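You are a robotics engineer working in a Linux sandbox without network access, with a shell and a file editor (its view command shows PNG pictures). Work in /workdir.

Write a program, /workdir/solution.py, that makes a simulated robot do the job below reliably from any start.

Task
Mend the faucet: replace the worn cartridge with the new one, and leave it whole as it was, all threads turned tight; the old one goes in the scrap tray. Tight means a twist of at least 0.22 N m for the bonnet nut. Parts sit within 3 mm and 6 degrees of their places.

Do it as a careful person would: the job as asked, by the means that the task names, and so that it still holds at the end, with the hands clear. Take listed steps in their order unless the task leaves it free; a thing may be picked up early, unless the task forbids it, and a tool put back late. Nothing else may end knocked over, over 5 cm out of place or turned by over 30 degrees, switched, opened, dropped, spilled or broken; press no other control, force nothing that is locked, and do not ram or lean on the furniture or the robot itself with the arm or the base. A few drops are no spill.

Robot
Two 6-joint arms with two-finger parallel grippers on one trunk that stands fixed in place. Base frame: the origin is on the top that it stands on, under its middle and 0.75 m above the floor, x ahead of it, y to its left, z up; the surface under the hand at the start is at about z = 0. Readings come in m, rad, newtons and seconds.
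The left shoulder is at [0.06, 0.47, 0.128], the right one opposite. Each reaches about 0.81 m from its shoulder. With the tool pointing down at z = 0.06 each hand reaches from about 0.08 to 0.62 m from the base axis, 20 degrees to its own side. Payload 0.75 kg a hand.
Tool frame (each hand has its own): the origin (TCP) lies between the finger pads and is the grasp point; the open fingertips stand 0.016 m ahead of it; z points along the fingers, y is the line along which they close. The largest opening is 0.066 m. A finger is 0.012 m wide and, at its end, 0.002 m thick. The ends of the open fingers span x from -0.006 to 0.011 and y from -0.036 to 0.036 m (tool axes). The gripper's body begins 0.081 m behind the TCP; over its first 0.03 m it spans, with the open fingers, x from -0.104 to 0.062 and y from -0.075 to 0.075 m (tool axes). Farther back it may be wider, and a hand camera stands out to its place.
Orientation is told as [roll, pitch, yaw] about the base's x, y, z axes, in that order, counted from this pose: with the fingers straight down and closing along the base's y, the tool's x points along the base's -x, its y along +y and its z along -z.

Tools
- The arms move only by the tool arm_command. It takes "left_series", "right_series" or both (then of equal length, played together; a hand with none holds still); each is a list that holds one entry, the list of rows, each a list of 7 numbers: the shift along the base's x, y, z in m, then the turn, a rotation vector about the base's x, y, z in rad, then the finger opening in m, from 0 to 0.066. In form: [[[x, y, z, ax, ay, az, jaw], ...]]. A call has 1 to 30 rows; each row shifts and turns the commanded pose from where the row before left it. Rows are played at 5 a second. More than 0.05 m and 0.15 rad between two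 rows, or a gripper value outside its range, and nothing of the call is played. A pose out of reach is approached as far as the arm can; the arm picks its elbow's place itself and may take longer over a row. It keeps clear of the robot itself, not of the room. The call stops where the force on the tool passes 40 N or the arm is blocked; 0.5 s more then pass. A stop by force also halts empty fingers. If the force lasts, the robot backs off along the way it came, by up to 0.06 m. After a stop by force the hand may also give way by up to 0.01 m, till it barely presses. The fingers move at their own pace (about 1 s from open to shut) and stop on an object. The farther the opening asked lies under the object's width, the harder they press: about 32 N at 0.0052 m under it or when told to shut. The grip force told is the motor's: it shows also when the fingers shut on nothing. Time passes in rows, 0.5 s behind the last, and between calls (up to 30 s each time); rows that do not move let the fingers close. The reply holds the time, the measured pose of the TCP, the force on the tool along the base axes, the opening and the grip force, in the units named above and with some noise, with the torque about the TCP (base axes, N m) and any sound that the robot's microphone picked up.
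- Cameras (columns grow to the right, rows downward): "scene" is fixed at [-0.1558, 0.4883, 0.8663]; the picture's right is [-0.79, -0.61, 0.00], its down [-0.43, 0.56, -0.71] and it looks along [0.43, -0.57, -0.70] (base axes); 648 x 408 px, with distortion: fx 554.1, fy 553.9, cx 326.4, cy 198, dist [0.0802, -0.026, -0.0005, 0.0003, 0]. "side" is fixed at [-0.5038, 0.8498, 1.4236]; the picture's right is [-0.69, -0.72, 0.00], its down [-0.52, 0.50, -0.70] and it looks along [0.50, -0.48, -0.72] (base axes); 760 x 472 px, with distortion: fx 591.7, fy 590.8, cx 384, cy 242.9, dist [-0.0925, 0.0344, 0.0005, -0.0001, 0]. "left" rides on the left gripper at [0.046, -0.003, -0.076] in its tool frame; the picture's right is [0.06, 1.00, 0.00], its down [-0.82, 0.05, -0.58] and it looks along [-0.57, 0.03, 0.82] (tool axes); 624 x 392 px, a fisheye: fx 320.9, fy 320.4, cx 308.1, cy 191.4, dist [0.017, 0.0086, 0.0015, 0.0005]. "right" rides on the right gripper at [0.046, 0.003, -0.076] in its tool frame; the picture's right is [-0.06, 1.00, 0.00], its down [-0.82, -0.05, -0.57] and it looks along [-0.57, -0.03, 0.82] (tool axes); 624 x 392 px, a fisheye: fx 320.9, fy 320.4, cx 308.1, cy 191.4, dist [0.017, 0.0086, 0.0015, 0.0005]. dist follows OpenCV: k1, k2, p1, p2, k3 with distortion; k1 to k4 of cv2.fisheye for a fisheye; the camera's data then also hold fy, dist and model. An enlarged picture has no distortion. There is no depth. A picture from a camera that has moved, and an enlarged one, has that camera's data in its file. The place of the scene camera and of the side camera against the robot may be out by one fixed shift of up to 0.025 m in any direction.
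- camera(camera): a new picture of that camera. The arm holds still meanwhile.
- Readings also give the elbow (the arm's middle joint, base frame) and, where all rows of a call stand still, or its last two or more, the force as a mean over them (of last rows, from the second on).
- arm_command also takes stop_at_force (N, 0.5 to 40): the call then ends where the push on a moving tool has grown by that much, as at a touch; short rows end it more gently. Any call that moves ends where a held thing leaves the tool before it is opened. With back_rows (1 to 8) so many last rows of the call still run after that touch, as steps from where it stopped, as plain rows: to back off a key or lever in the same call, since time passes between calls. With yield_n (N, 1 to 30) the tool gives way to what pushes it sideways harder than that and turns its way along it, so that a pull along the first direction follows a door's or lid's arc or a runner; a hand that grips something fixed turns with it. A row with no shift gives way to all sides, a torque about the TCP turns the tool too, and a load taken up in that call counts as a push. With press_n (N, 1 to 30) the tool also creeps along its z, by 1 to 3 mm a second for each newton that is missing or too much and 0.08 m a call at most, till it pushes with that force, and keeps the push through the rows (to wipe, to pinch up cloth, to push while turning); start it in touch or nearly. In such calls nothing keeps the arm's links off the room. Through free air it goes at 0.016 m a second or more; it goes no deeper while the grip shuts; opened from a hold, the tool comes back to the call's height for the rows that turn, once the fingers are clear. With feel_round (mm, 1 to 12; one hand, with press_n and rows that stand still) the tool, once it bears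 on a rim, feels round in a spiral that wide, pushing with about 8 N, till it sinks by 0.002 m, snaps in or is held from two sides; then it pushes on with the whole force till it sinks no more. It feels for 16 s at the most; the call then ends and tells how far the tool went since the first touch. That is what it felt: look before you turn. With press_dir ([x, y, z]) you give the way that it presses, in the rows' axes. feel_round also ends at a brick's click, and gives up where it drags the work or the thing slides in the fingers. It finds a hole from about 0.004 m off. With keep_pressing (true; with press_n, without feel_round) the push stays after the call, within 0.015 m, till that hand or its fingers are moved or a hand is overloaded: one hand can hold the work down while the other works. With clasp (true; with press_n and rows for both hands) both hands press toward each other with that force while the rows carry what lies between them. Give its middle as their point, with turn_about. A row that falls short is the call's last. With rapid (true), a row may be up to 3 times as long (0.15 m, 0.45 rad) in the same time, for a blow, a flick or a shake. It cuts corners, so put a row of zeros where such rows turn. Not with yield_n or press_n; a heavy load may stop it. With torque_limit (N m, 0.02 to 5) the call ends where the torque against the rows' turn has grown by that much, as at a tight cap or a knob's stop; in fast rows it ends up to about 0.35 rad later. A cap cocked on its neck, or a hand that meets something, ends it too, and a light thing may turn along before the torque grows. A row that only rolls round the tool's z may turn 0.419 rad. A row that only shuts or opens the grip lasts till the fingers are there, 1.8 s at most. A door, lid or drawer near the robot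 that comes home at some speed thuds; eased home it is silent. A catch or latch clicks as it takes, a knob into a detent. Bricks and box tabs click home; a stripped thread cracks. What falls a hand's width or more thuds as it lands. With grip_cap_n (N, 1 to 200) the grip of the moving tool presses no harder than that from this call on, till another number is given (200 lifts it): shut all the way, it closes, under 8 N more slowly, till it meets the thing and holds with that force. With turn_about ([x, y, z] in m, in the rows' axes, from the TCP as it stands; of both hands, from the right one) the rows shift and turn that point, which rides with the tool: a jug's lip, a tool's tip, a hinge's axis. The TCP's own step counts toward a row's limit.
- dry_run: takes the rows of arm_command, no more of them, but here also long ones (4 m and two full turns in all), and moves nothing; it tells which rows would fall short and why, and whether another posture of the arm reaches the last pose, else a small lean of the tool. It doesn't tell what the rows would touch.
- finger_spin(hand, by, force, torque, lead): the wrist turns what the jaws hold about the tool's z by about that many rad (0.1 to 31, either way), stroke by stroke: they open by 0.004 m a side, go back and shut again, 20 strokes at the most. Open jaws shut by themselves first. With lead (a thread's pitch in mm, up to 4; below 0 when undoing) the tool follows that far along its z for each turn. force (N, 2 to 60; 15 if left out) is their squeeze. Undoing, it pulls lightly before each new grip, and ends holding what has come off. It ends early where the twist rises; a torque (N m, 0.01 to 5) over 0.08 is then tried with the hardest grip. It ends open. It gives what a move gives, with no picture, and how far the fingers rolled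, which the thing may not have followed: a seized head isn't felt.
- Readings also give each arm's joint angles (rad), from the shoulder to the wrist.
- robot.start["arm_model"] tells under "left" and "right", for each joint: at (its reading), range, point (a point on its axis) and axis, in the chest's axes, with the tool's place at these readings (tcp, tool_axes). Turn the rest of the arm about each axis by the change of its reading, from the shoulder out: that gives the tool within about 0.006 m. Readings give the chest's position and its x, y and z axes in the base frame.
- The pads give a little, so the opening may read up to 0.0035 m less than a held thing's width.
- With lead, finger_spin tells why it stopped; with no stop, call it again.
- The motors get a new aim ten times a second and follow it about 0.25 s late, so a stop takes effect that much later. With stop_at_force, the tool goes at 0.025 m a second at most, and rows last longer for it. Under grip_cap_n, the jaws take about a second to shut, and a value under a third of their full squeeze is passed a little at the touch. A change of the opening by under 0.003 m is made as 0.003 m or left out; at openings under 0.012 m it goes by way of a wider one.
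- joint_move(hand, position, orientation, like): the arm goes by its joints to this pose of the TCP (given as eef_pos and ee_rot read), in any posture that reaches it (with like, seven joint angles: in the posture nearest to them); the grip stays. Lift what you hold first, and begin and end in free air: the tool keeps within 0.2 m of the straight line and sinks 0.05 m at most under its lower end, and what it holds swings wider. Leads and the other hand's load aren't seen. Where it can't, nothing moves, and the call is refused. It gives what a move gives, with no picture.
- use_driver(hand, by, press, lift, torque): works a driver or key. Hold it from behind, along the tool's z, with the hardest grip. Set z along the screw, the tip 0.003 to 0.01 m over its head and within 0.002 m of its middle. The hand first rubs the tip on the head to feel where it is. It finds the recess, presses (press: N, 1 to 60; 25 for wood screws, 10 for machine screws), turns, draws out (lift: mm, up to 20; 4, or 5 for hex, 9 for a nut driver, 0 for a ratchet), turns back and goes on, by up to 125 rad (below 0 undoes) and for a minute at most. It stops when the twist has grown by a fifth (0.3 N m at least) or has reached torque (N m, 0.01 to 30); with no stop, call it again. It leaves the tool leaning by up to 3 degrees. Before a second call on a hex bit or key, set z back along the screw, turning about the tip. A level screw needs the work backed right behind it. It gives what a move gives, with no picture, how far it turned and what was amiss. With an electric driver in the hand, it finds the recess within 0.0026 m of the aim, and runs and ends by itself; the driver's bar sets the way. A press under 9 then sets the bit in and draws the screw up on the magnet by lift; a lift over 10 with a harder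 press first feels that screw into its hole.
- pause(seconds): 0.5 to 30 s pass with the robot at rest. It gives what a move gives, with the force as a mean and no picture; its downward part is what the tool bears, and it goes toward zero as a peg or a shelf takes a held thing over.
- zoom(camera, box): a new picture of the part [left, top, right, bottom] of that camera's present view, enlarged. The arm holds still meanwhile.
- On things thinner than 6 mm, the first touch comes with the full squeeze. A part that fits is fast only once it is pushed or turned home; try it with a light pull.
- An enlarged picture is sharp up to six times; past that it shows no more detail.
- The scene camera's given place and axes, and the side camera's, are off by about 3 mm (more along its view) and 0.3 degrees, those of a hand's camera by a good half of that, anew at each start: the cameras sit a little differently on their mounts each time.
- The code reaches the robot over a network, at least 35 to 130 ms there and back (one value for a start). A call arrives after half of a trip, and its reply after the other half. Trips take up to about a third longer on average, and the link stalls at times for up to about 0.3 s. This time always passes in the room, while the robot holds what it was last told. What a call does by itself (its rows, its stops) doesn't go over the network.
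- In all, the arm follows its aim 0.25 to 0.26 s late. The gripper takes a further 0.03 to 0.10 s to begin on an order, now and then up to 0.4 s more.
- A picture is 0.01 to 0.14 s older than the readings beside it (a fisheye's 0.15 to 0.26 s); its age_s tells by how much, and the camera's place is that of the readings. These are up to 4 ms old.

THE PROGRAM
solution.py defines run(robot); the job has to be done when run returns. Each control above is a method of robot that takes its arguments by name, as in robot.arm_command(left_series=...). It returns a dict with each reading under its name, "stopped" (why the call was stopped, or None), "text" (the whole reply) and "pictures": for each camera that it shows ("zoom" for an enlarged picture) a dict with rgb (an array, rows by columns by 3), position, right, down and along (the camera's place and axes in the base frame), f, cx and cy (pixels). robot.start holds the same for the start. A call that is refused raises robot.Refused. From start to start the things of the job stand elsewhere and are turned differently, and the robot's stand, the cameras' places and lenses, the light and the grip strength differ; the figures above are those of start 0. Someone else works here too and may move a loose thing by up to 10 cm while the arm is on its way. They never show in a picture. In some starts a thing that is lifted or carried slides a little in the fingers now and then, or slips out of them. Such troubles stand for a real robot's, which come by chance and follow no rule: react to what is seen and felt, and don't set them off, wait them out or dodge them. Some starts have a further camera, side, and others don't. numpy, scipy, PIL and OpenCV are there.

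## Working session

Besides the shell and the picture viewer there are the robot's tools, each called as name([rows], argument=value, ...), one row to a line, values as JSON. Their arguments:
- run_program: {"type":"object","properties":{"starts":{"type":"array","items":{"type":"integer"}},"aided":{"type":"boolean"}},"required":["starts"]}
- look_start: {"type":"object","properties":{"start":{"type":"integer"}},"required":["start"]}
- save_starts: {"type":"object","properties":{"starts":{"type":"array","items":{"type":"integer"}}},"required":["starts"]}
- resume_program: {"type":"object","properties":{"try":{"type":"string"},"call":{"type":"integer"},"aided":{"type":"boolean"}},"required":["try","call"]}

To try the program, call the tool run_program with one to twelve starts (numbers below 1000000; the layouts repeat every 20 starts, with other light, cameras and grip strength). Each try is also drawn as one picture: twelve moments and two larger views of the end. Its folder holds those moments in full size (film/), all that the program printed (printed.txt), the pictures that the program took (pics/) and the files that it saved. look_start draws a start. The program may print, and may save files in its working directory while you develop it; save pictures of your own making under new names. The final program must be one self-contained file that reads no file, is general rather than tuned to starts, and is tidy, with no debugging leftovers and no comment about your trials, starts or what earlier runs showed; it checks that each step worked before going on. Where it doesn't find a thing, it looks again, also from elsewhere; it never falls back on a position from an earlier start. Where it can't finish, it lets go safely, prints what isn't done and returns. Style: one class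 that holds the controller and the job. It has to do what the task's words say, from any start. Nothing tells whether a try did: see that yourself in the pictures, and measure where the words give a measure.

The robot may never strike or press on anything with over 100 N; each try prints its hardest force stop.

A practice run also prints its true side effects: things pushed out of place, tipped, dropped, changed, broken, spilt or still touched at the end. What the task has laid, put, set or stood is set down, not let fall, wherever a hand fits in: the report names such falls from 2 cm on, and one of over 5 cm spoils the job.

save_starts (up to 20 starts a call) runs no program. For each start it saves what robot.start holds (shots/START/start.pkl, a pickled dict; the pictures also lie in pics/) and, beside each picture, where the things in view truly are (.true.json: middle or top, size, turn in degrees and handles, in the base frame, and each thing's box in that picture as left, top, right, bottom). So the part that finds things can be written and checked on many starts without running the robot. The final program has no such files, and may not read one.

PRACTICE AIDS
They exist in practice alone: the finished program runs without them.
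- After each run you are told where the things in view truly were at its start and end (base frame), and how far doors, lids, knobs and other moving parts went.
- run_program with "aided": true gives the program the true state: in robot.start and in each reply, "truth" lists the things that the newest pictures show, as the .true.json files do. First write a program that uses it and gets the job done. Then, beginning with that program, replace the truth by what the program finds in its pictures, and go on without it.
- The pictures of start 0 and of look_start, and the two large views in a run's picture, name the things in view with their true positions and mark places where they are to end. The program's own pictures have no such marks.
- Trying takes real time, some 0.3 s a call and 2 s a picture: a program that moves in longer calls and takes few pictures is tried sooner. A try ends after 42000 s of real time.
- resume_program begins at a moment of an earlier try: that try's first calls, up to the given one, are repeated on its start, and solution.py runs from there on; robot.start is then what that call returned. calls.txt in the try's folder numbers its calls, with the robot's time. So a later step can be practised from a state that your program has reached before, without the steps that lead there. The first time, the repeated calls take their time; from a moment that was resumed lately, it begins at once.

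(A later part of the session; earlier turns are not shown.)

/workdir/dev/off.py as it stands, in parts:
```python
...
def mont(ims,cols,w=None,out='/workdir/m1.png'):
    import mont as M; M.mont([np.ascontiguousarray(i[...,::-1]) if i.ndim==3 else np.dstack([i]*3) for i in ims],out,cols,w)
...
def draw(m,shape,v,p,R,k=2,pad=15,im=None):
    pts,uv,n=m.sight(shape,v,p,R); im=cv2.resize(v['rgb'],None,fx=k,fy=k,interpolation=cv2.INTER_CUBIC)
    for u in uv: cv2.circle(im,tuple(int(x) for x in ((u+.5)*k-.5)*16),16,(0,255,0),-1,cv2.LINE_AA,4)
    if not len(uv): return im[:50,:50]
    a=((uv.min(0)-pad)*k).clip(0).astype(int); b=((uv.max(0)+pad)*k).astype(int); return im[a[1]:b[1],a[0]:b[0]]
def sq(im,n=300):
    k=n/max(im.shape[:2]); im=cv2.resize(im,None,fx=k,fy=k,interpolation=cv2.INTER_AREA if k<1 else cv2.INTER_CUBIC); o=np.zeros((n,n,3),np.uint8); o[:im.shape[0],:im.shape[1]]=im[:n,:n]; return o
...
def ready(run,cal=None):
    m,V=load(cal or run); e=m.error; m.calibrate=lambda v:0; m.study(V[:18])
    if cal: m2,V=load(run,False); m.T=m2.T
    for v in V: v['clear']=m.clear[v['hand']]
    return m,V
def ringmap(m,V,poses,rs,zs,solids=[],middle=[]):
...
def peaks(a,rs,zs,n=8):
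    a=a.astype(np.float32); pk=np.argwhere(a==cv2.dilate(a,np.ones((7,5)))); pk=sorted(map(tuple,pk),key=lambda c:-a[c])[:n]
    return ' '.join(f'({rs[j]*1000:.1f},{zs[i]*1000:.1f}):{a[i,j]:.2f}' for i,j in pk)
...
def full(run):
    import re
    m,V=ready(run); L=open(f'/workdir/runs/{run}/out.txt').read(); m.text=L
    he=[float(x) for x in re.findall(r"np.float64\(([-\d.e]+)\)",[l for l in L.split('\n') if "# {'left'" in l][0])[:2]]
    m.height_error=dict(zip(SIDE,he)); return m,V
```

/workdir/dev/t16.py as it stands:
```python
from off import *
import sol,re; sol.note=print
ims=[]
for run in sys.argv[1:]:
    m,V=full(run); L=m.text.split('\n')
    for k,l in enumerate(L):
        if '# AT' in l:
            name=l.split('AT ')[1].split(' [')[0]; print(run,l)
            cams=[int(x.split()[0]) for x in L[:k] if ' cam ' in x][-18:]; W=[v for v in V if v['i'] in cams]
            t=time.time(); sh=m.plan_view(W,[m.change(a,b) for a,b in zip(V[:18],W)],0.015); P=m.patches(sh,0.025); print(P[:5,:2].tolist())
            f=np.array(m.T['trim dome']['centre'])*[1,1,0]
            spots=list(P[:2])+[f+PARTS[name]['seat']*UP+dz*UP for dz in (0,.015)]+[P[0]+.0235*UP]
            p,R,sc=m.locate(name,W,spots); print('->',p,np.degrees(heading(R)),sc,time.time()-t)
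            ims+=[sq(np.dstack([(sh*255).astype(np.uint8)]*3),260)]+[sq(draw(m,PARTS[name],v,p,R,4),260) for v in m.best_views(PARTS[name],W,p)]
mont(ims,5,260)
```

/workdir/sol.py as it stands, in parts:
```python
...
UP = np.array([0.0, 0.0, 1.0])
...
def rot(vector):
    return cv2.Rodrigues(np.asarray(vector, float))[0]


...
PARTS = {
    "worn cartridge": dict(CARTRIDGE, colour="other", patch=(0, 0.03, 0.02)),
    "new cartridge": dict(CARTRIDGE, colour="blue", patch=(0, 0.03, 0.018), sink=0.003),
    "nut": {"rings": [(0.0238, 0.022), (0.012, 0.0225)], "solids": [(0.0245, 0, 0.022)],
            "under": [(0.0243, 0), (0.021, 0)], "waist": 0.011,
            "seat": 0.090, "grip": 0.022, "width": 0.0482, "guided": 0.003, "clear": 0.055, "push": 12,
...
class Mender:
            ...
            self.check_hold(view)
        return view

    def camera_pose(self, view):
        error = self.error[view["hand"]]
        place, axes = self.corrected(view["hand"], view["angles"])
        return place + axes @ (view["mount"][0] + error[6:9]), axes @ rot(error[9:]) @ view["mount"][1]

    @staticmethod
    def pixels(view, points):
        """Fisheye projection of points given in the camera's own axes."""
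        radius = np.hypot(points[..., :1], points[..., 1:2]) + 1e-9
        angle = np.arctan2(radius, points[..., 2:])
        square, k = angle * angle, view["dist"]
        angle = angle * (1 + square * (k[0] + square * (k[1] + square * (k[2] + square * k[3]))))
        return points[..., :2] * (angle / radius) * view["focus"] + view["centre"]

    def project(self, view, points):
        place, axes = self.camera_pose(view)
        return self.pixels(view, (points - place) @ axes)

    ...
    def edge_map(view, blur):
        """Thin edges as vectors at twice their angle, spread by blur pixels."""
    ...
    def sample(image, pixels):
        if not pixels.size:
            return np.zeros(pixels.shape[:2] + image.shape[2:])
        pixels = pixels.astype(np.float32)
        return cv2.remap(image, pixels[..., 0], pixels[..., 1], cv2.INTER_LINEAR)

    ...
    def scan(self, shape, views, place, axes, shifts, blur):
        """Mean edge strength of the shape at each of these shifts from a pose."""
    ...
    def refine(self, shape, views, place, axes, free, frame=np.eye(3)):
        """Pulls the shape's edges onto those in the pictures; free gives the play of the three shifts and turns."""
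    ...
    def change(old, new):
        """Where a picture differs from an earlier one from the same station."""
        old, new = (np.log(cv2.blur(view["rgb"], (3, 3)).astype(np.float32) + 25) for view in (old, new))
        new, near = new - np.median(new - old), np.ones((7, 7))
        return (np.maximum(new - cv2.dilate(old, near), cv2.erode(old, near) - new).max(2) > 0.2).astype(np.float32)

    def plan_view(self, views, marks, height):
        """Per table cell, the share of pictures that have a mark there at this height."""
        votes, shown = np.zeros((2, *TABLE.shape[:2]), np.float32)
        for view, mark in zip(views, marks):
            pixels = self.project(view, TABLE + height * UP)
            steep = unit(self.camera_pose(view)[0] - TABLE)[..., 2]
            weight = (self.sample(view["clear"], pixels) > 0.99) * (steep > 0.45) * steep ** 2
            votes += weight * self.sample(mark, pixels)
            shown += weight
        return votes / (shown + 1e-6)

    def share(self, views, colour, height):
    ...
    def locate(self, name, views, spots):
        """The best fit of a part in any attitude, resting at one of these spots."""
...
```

View /workdir/m1.png

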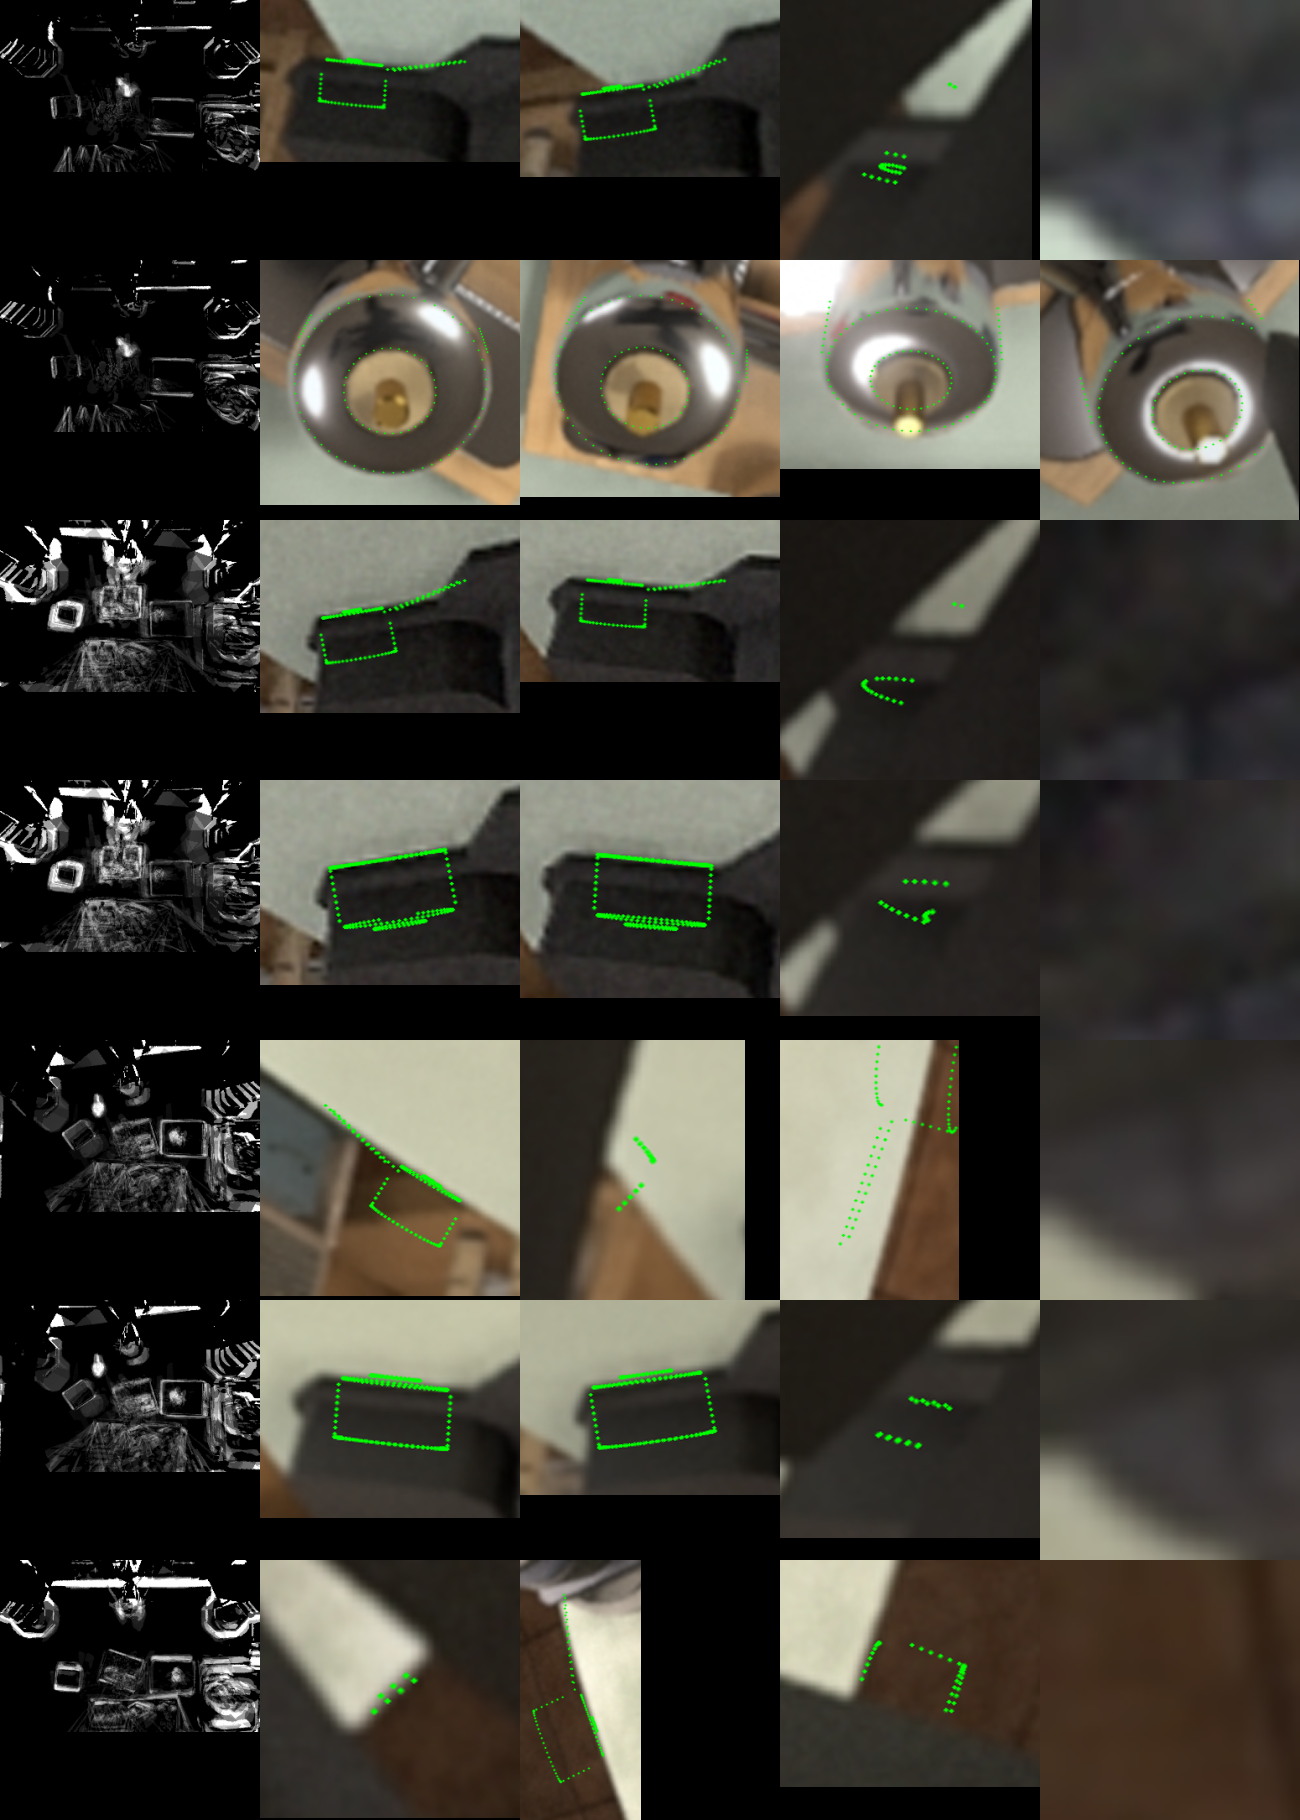

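```bash
cd /workdir && python3 - <<'E'
s=open('sol.py').read()
a=s.index('    @staticmethod\n    def change('); b=s.index('    def plan_view(')
s=s[:a]+'''    def news(self, old, new):
        """A view that keeps only the edges where it differs from an earlier one from the same station."""
        eye, axes = self.camera_pose(new)
        rays = self.rays(new, np.dstack(np.indices(new["clear"].shape)[::-1])) @ axes.T
        pixels = self.project(old, eye + rays * ((eye[2] - 0.02) / np.maximum(-rays[..., 2:], 0.2)))
        before, after = (np.log(cv2.blur(rgb, (3, 3)).astype(np.float32) + 25) for rgb in (self.sample(old["rgb"], pixels), new["rgb"]))
        after, near = after - np.median(after - before), np.ones((5, 5))
        changed = np.maximum(after - cv2.dilate(before, near), cv2.erode(before, near) - after).max(2) > 0.2
        changed = changed * (self.sample(old["clear"], pixels) > 0.99).astype(np.float32)
        return dict(new, changed=changed, edges={0: self.edge_map(new, 0) * cv2.dilate(changed, np.ones((9, 9)))[..., None]})

'''+s[b:]
s=s.replace("return votes / (shown + 1e-6)\n","return votes / (shown + 0.1)\n")
open('sol.py','w').write(s)
E
cd dev; python3 - <<'E'
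s=open('t16.py').read()
s=s.replace("sh=m.plan_view(W,[m.change(a,b) for a,b in zip(V[:18],W)],0.015)","N=[m.news(a,b) for a,b in zip(V[:18],W)]; sh=m.plan_view(N,[v['changed'] for v in N],0.015)").replace("print(P[:5,:2].tolist())","print(P[:5,:2].round(3).tolist())")
s=s.replace("spots=list(P[:2])+[f+PARTS[name]['seat']*UP+dz*UP for dz in (0,.015)]+[P[0]+.0235*UP]","spots=list(P[:3])+[P[0]+.0235*UP]").replace("m.locate(name,W,spots)","m.locate(name,N,spots)").replace("if '# AT' in l:","if '# AT lever' in l:")
open('t16.py','w').write(s)
E
python3 t16.py 022_start4 022_start7 022_start13 022_start35 2>&1 | cut -c1-200
```

```text
022_start4     # AT lever [ 0.206 -0.027  0.039] 129.0 176
[[0.236, -0.012], [0.388, -0.096], [0.3, -0.128], [0.304, -0.048]]
spot [ 0.236 -0.012  0.   ] [0.232  0.0033 0.022 ] 90.0 0.2
spot [ 0.388 -0.096  0.   ] [ 0.3524 -0.089   0.0501] 154.0 0.14
spot [ 0.3   -0.128  0.   ] [ 0.2808 -0.1307  0.0104] 98.0 0.11
spot [ 0.236  -0.012   0.0235] [ 0.2266 -0.0091  0.054 ] 173.0 0.41
-> [ 0.2266 -0.0091  0.054 ] -140.547347133345 0.4138556837417482 14.226037502288818
022_start7     # AT lever [-0.082 -0.113  0.014] 109.0 175
[[-0.024, -0.104], [0.244, -0.04], [0.184, -0.004], [0.148, 0.036], [0.088, 0.06]]
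spot [-0.024 -0.104  0.   ] [-0.0385 -0.0988  0.024 ] 164.0 0.26
spot [ 0.244 -0.04   0.   ] [ 0.2317 -0.0276  0.0262] 92.0 0.12
spot [ 0.184 -0.004  0.   ] [ 0.1502 -0.0198 -0.0037] 55.0 0.13
spot [-0.024  -0.104   0.0235] [-0.0068 -0.0973  0.064 ] 170.0 0.18
-> [-0.0385 -0.0988  0.024 ] -170.4291010039593 0.2598626052261081 12.612659931182861
022_start13     # AT lever [ 0.096 -0.154  0.014] 94.0 175
[[0.128, -0.156], [0.3, -0.012], [0.224, -0.084]]
spot [ 0.128 -0.156  0.   ] [ 0.1236 -0.1528  0.0258] 168.0 0.4
spot [ 0.3   -0.012  0.   ] [ 0.3058 -0.0229  0.0308] 104.0 0.1
spot [ 0.224 -0.084  0.   ] [ 0.2311 -0.0491  0.002 ] 99.0 0.09
spot [ 0.128  -0.156   0.0235] [ 0.1521 -0.1889  0.0388] 92.0 0.14
-> [ 0.1236 -0.1528  0.0258] -176.05840063567229 0.40162750223715776 13.851464033126831
022_start35     # AT lever [ 0.332 -0.038  0.145] -118.0 0
[[-0.2, -0.004]]
spot [-0.2   -0.004  0.   ] [-0.2134  0.0214  0.0004] 101.0 0.16
spot [-0.2    -0.004   0.0235] [-0.1579  0.0052  0.0348] 99.0 0.27
-> [-0.1579  0.0052  0.0348] -7.204948948381605 0.27269815244421536 5.249430179595947
```

View /workdir/m1.png

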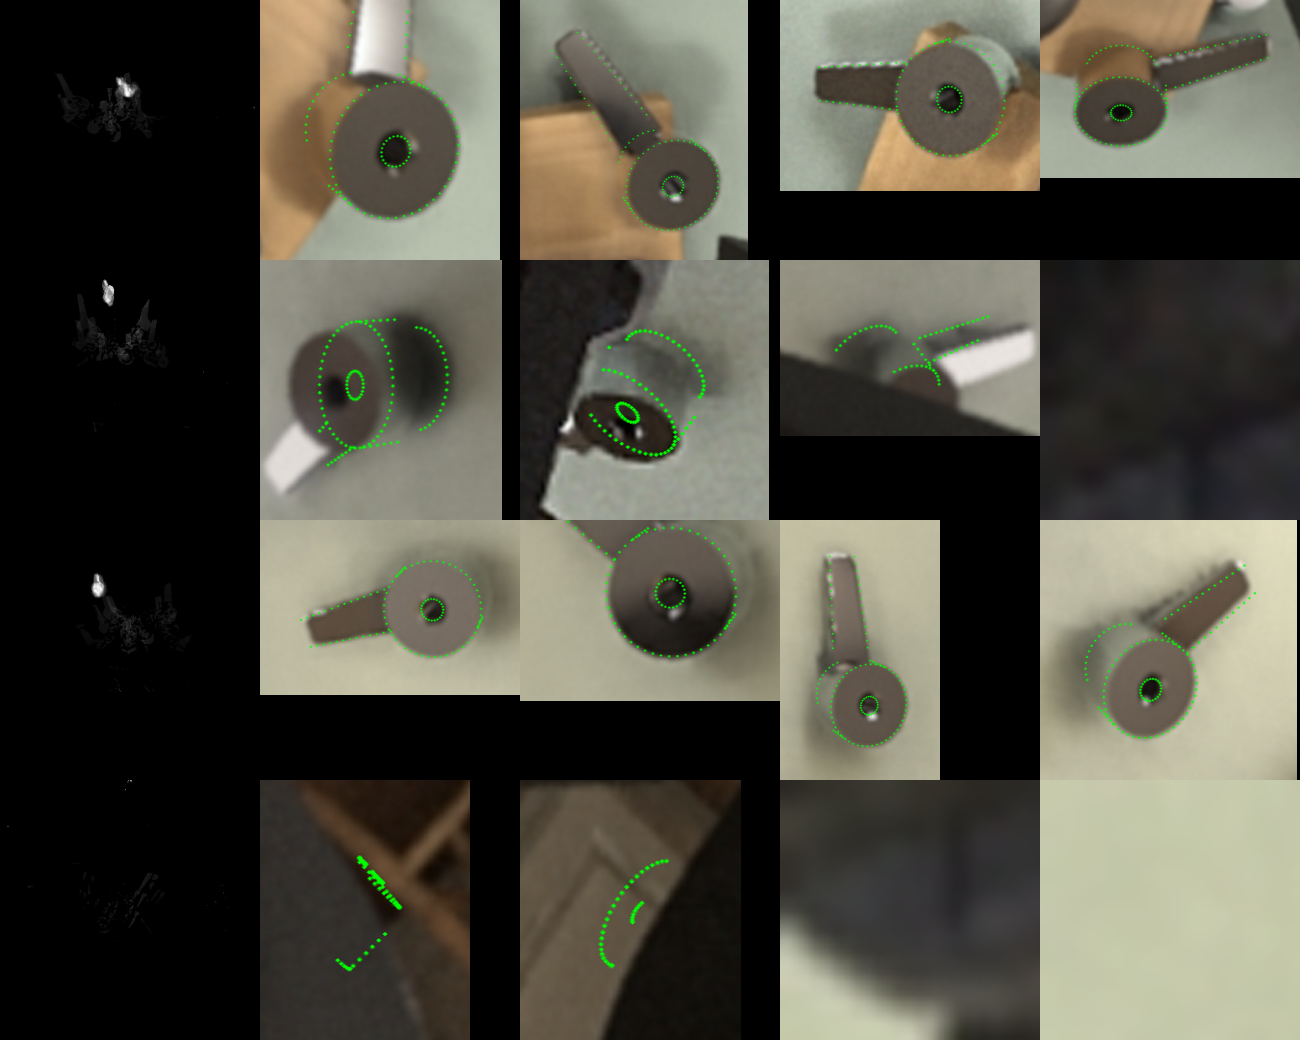

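```bash
cd /workdir/dev && cat > t17.py <<'E'
from off import *
import sol; sol.note=lambda *a:0
tot=0; ims=[]
for run,p0,yaw in (('022_start13',[.1236,-.1528,.0258],-176),('022_start4',[.2266,-.0091,.054],-140.5),('022_start7',[-.054,-.105,.027],-161)):
    m,V=full(run); L=m.text.split('\n'); k=[i for i,l in enumerate(L) if '# AT lever' in l][0]
    cams=[int(x.split()[0]) for x in L[k:k+14] if ' cam ' in x][:3]; W=[v for v in V if v['i'] in cams and v['truth'].get('mixer lever')]
    W=W[:2] if run[-1]=='7' else W
    p,R,sc=m.locate('lever',W,[np.r_[p0[:2],p0[2]-.027]]); print(p,np.degrees(np.arccos(R[2,2])),sc)
    ax=R[:,1]*[1,1,0]; R=rot(np.arctan2(R[1,0],R[0,0])*UP)@rot([np.pi,0,0])
    R=min([R@rot([0,s*np.radians(5),0]) for s in (1,-1)],key=lambda R:R[2,0])
    p,R,sc=m.refine(dict(PARTS['lever'],lines=[]),W,p,R,[.004]*3+[0,0,0]); print(p,sc)
    print(peaks(ringmap(m,W,[(p,R)]*3,np.arange(.002,.024,.0002),np.arange(-.004,.008,.0005)),np.arange(.002,.024,.0002),np.arange(-.004,.008,.0005),4))
    best=[]
    for dy in np.radians([-2,-1,0,1,2]):
      for z0 in np.arange(.012,.028,.002):
        for z1 in np.arange(.022,.038,.002):
          for w0,w1 in ((.0096,.0065),(.0085,.0065),(.0085,.0055),(.0096,.0075)):
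            sh={'lines':[((-.024,w0*y,z0),(-.07,w1*y,z1)) for y in (1,-1)],'screens':[(.02,0,.018)]}
            best.append((round(m.scan(sh,W,p,rot(dy*UP)@R,np.zeros((1,3)),0.7)[0],3),round(z0,3),round(z1,3),w0,w1))
    print(np.array(sorted(best)[::-1][:4]))
    ims+=[sq(draw(m,PARTS['lever'],v,p,R,5),330) for v in W]
mont(ims,4,330)
E
python3 t17.py
```

```text
[ 0.1242 -0.1528  0.0263] 175.6856999480752 0.4138564796639887
[ 0.1243 -0.1528  0.026 ] 0.4261999569584341
(5.0,3.5):0.53 (20.0,-1.0):0.51 (23.0,7.5):0.18 (14.6,-4.0):0.07
[[0.331  0.016  0.034  0.0096 0.0075]
 [0.329  0.018  0.032  0.0096 0.0075]
 [0.328  0.018  0.034  0.0096 0.0075]
 [0.328  0.016  0.036  0.0096 0.0075]]
[ 0.227  -0.0081  0.0541] 174.19642733118468 0.4165468897120265
[ 0.2271 -0.0082  0.0538] 0.3907176513810575
(19.8,-0.5):0.54 (5.6,7.0):0.27 (6.4,-2.0):0.25 (2.0,7.5):0.05
[[0.353  0.018  0.032  0.0085 0.0065]
 [0.353  0.016  0.034  0.0085 0.0065]
 [0.351  0.016  0.032  0.0085 0.0065]
 [0.35   0.018  0.034  0.0085 0.0065]]
[-0.0463 -0.0976  0.025 ] 173.74768461536925 0.42239160040644963
[-0.046  -0.0976  0.0241] 0.3843151032128386
(19.8,-1.0):0.67 (7.0,-2.5):0.31 (4.8,3.0):0.29 (23.6,7.5):0.23
[[0.412  0.014  0.028  0.0096 0.0065]
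 [0.412  0.012  0.026  0.0096 0.0065]
 [0.411  0.012  0.028  0.0096 0.0065]
 [0.41   0.014  0.022  0.0096 0.0065]]
```

View /workdir/m1.png

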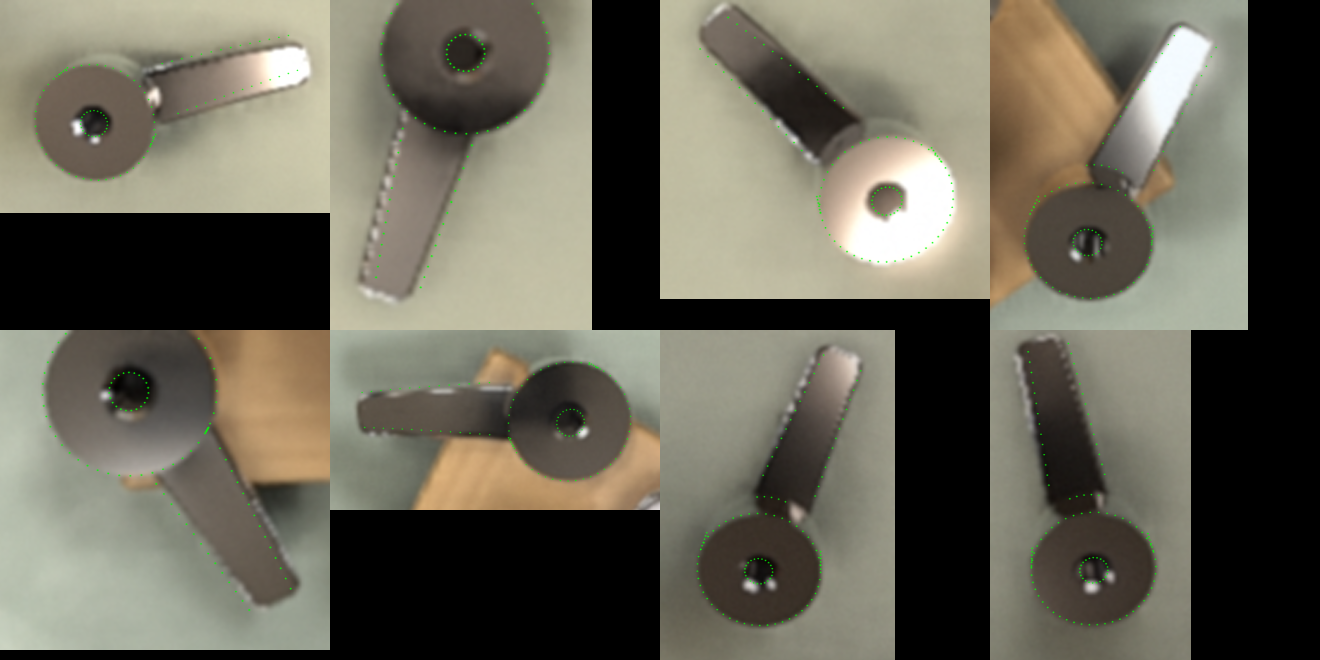

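```bash
cd /workdir/dev && cat > t18.py <<'E'
from off import *
m,V=ready('022_start13'); v=V[6]; im=cv2.resize(v['rgb'],None,fx=2,fy=2); im=(255*(im/255.)**.6).astype(np.uint8)
o,A=v['mount']
def px(p): return tuple(((m.pixels(v,(np.array(p)-o)@A)+.5)*2).astype(int))
for x,c in ((0.011,(0,255,0)),(-0.006,(255,0,0))):
  for z in np.arange(.016,-.06,-.01):
    for y in (.033,.043,.053,.063):
        cv2.circle(im,px([x,y*(1 if x>0 else -1),z]),3,c,-1)
    cv2.putText(im,f'{z*1000:.0f}',px([x,.028*(1 if x>0 else -1),z]),0,.5,c,1)
mont([im],1,1248)
E
python3 t18.py; cd ..; python3 - <<'E'
import cv2
a=cv2.imread('runs/019_start3/pics/000_scene.png')[0:110,300:430]; b=cv2.imread('runs/022_start6/pics/000_side.png')[0:100,200:320]
import glob
ims=[cv2.resize(x,(600,500),interpolation=cv2.INTER_CUBIC) for x in (a,b)]
cv2.imwrite('m2.png',(255*(cv2.hconcat(ims)/255.)**.6).astype('uint8'))
E
```

```text
(no output)
```

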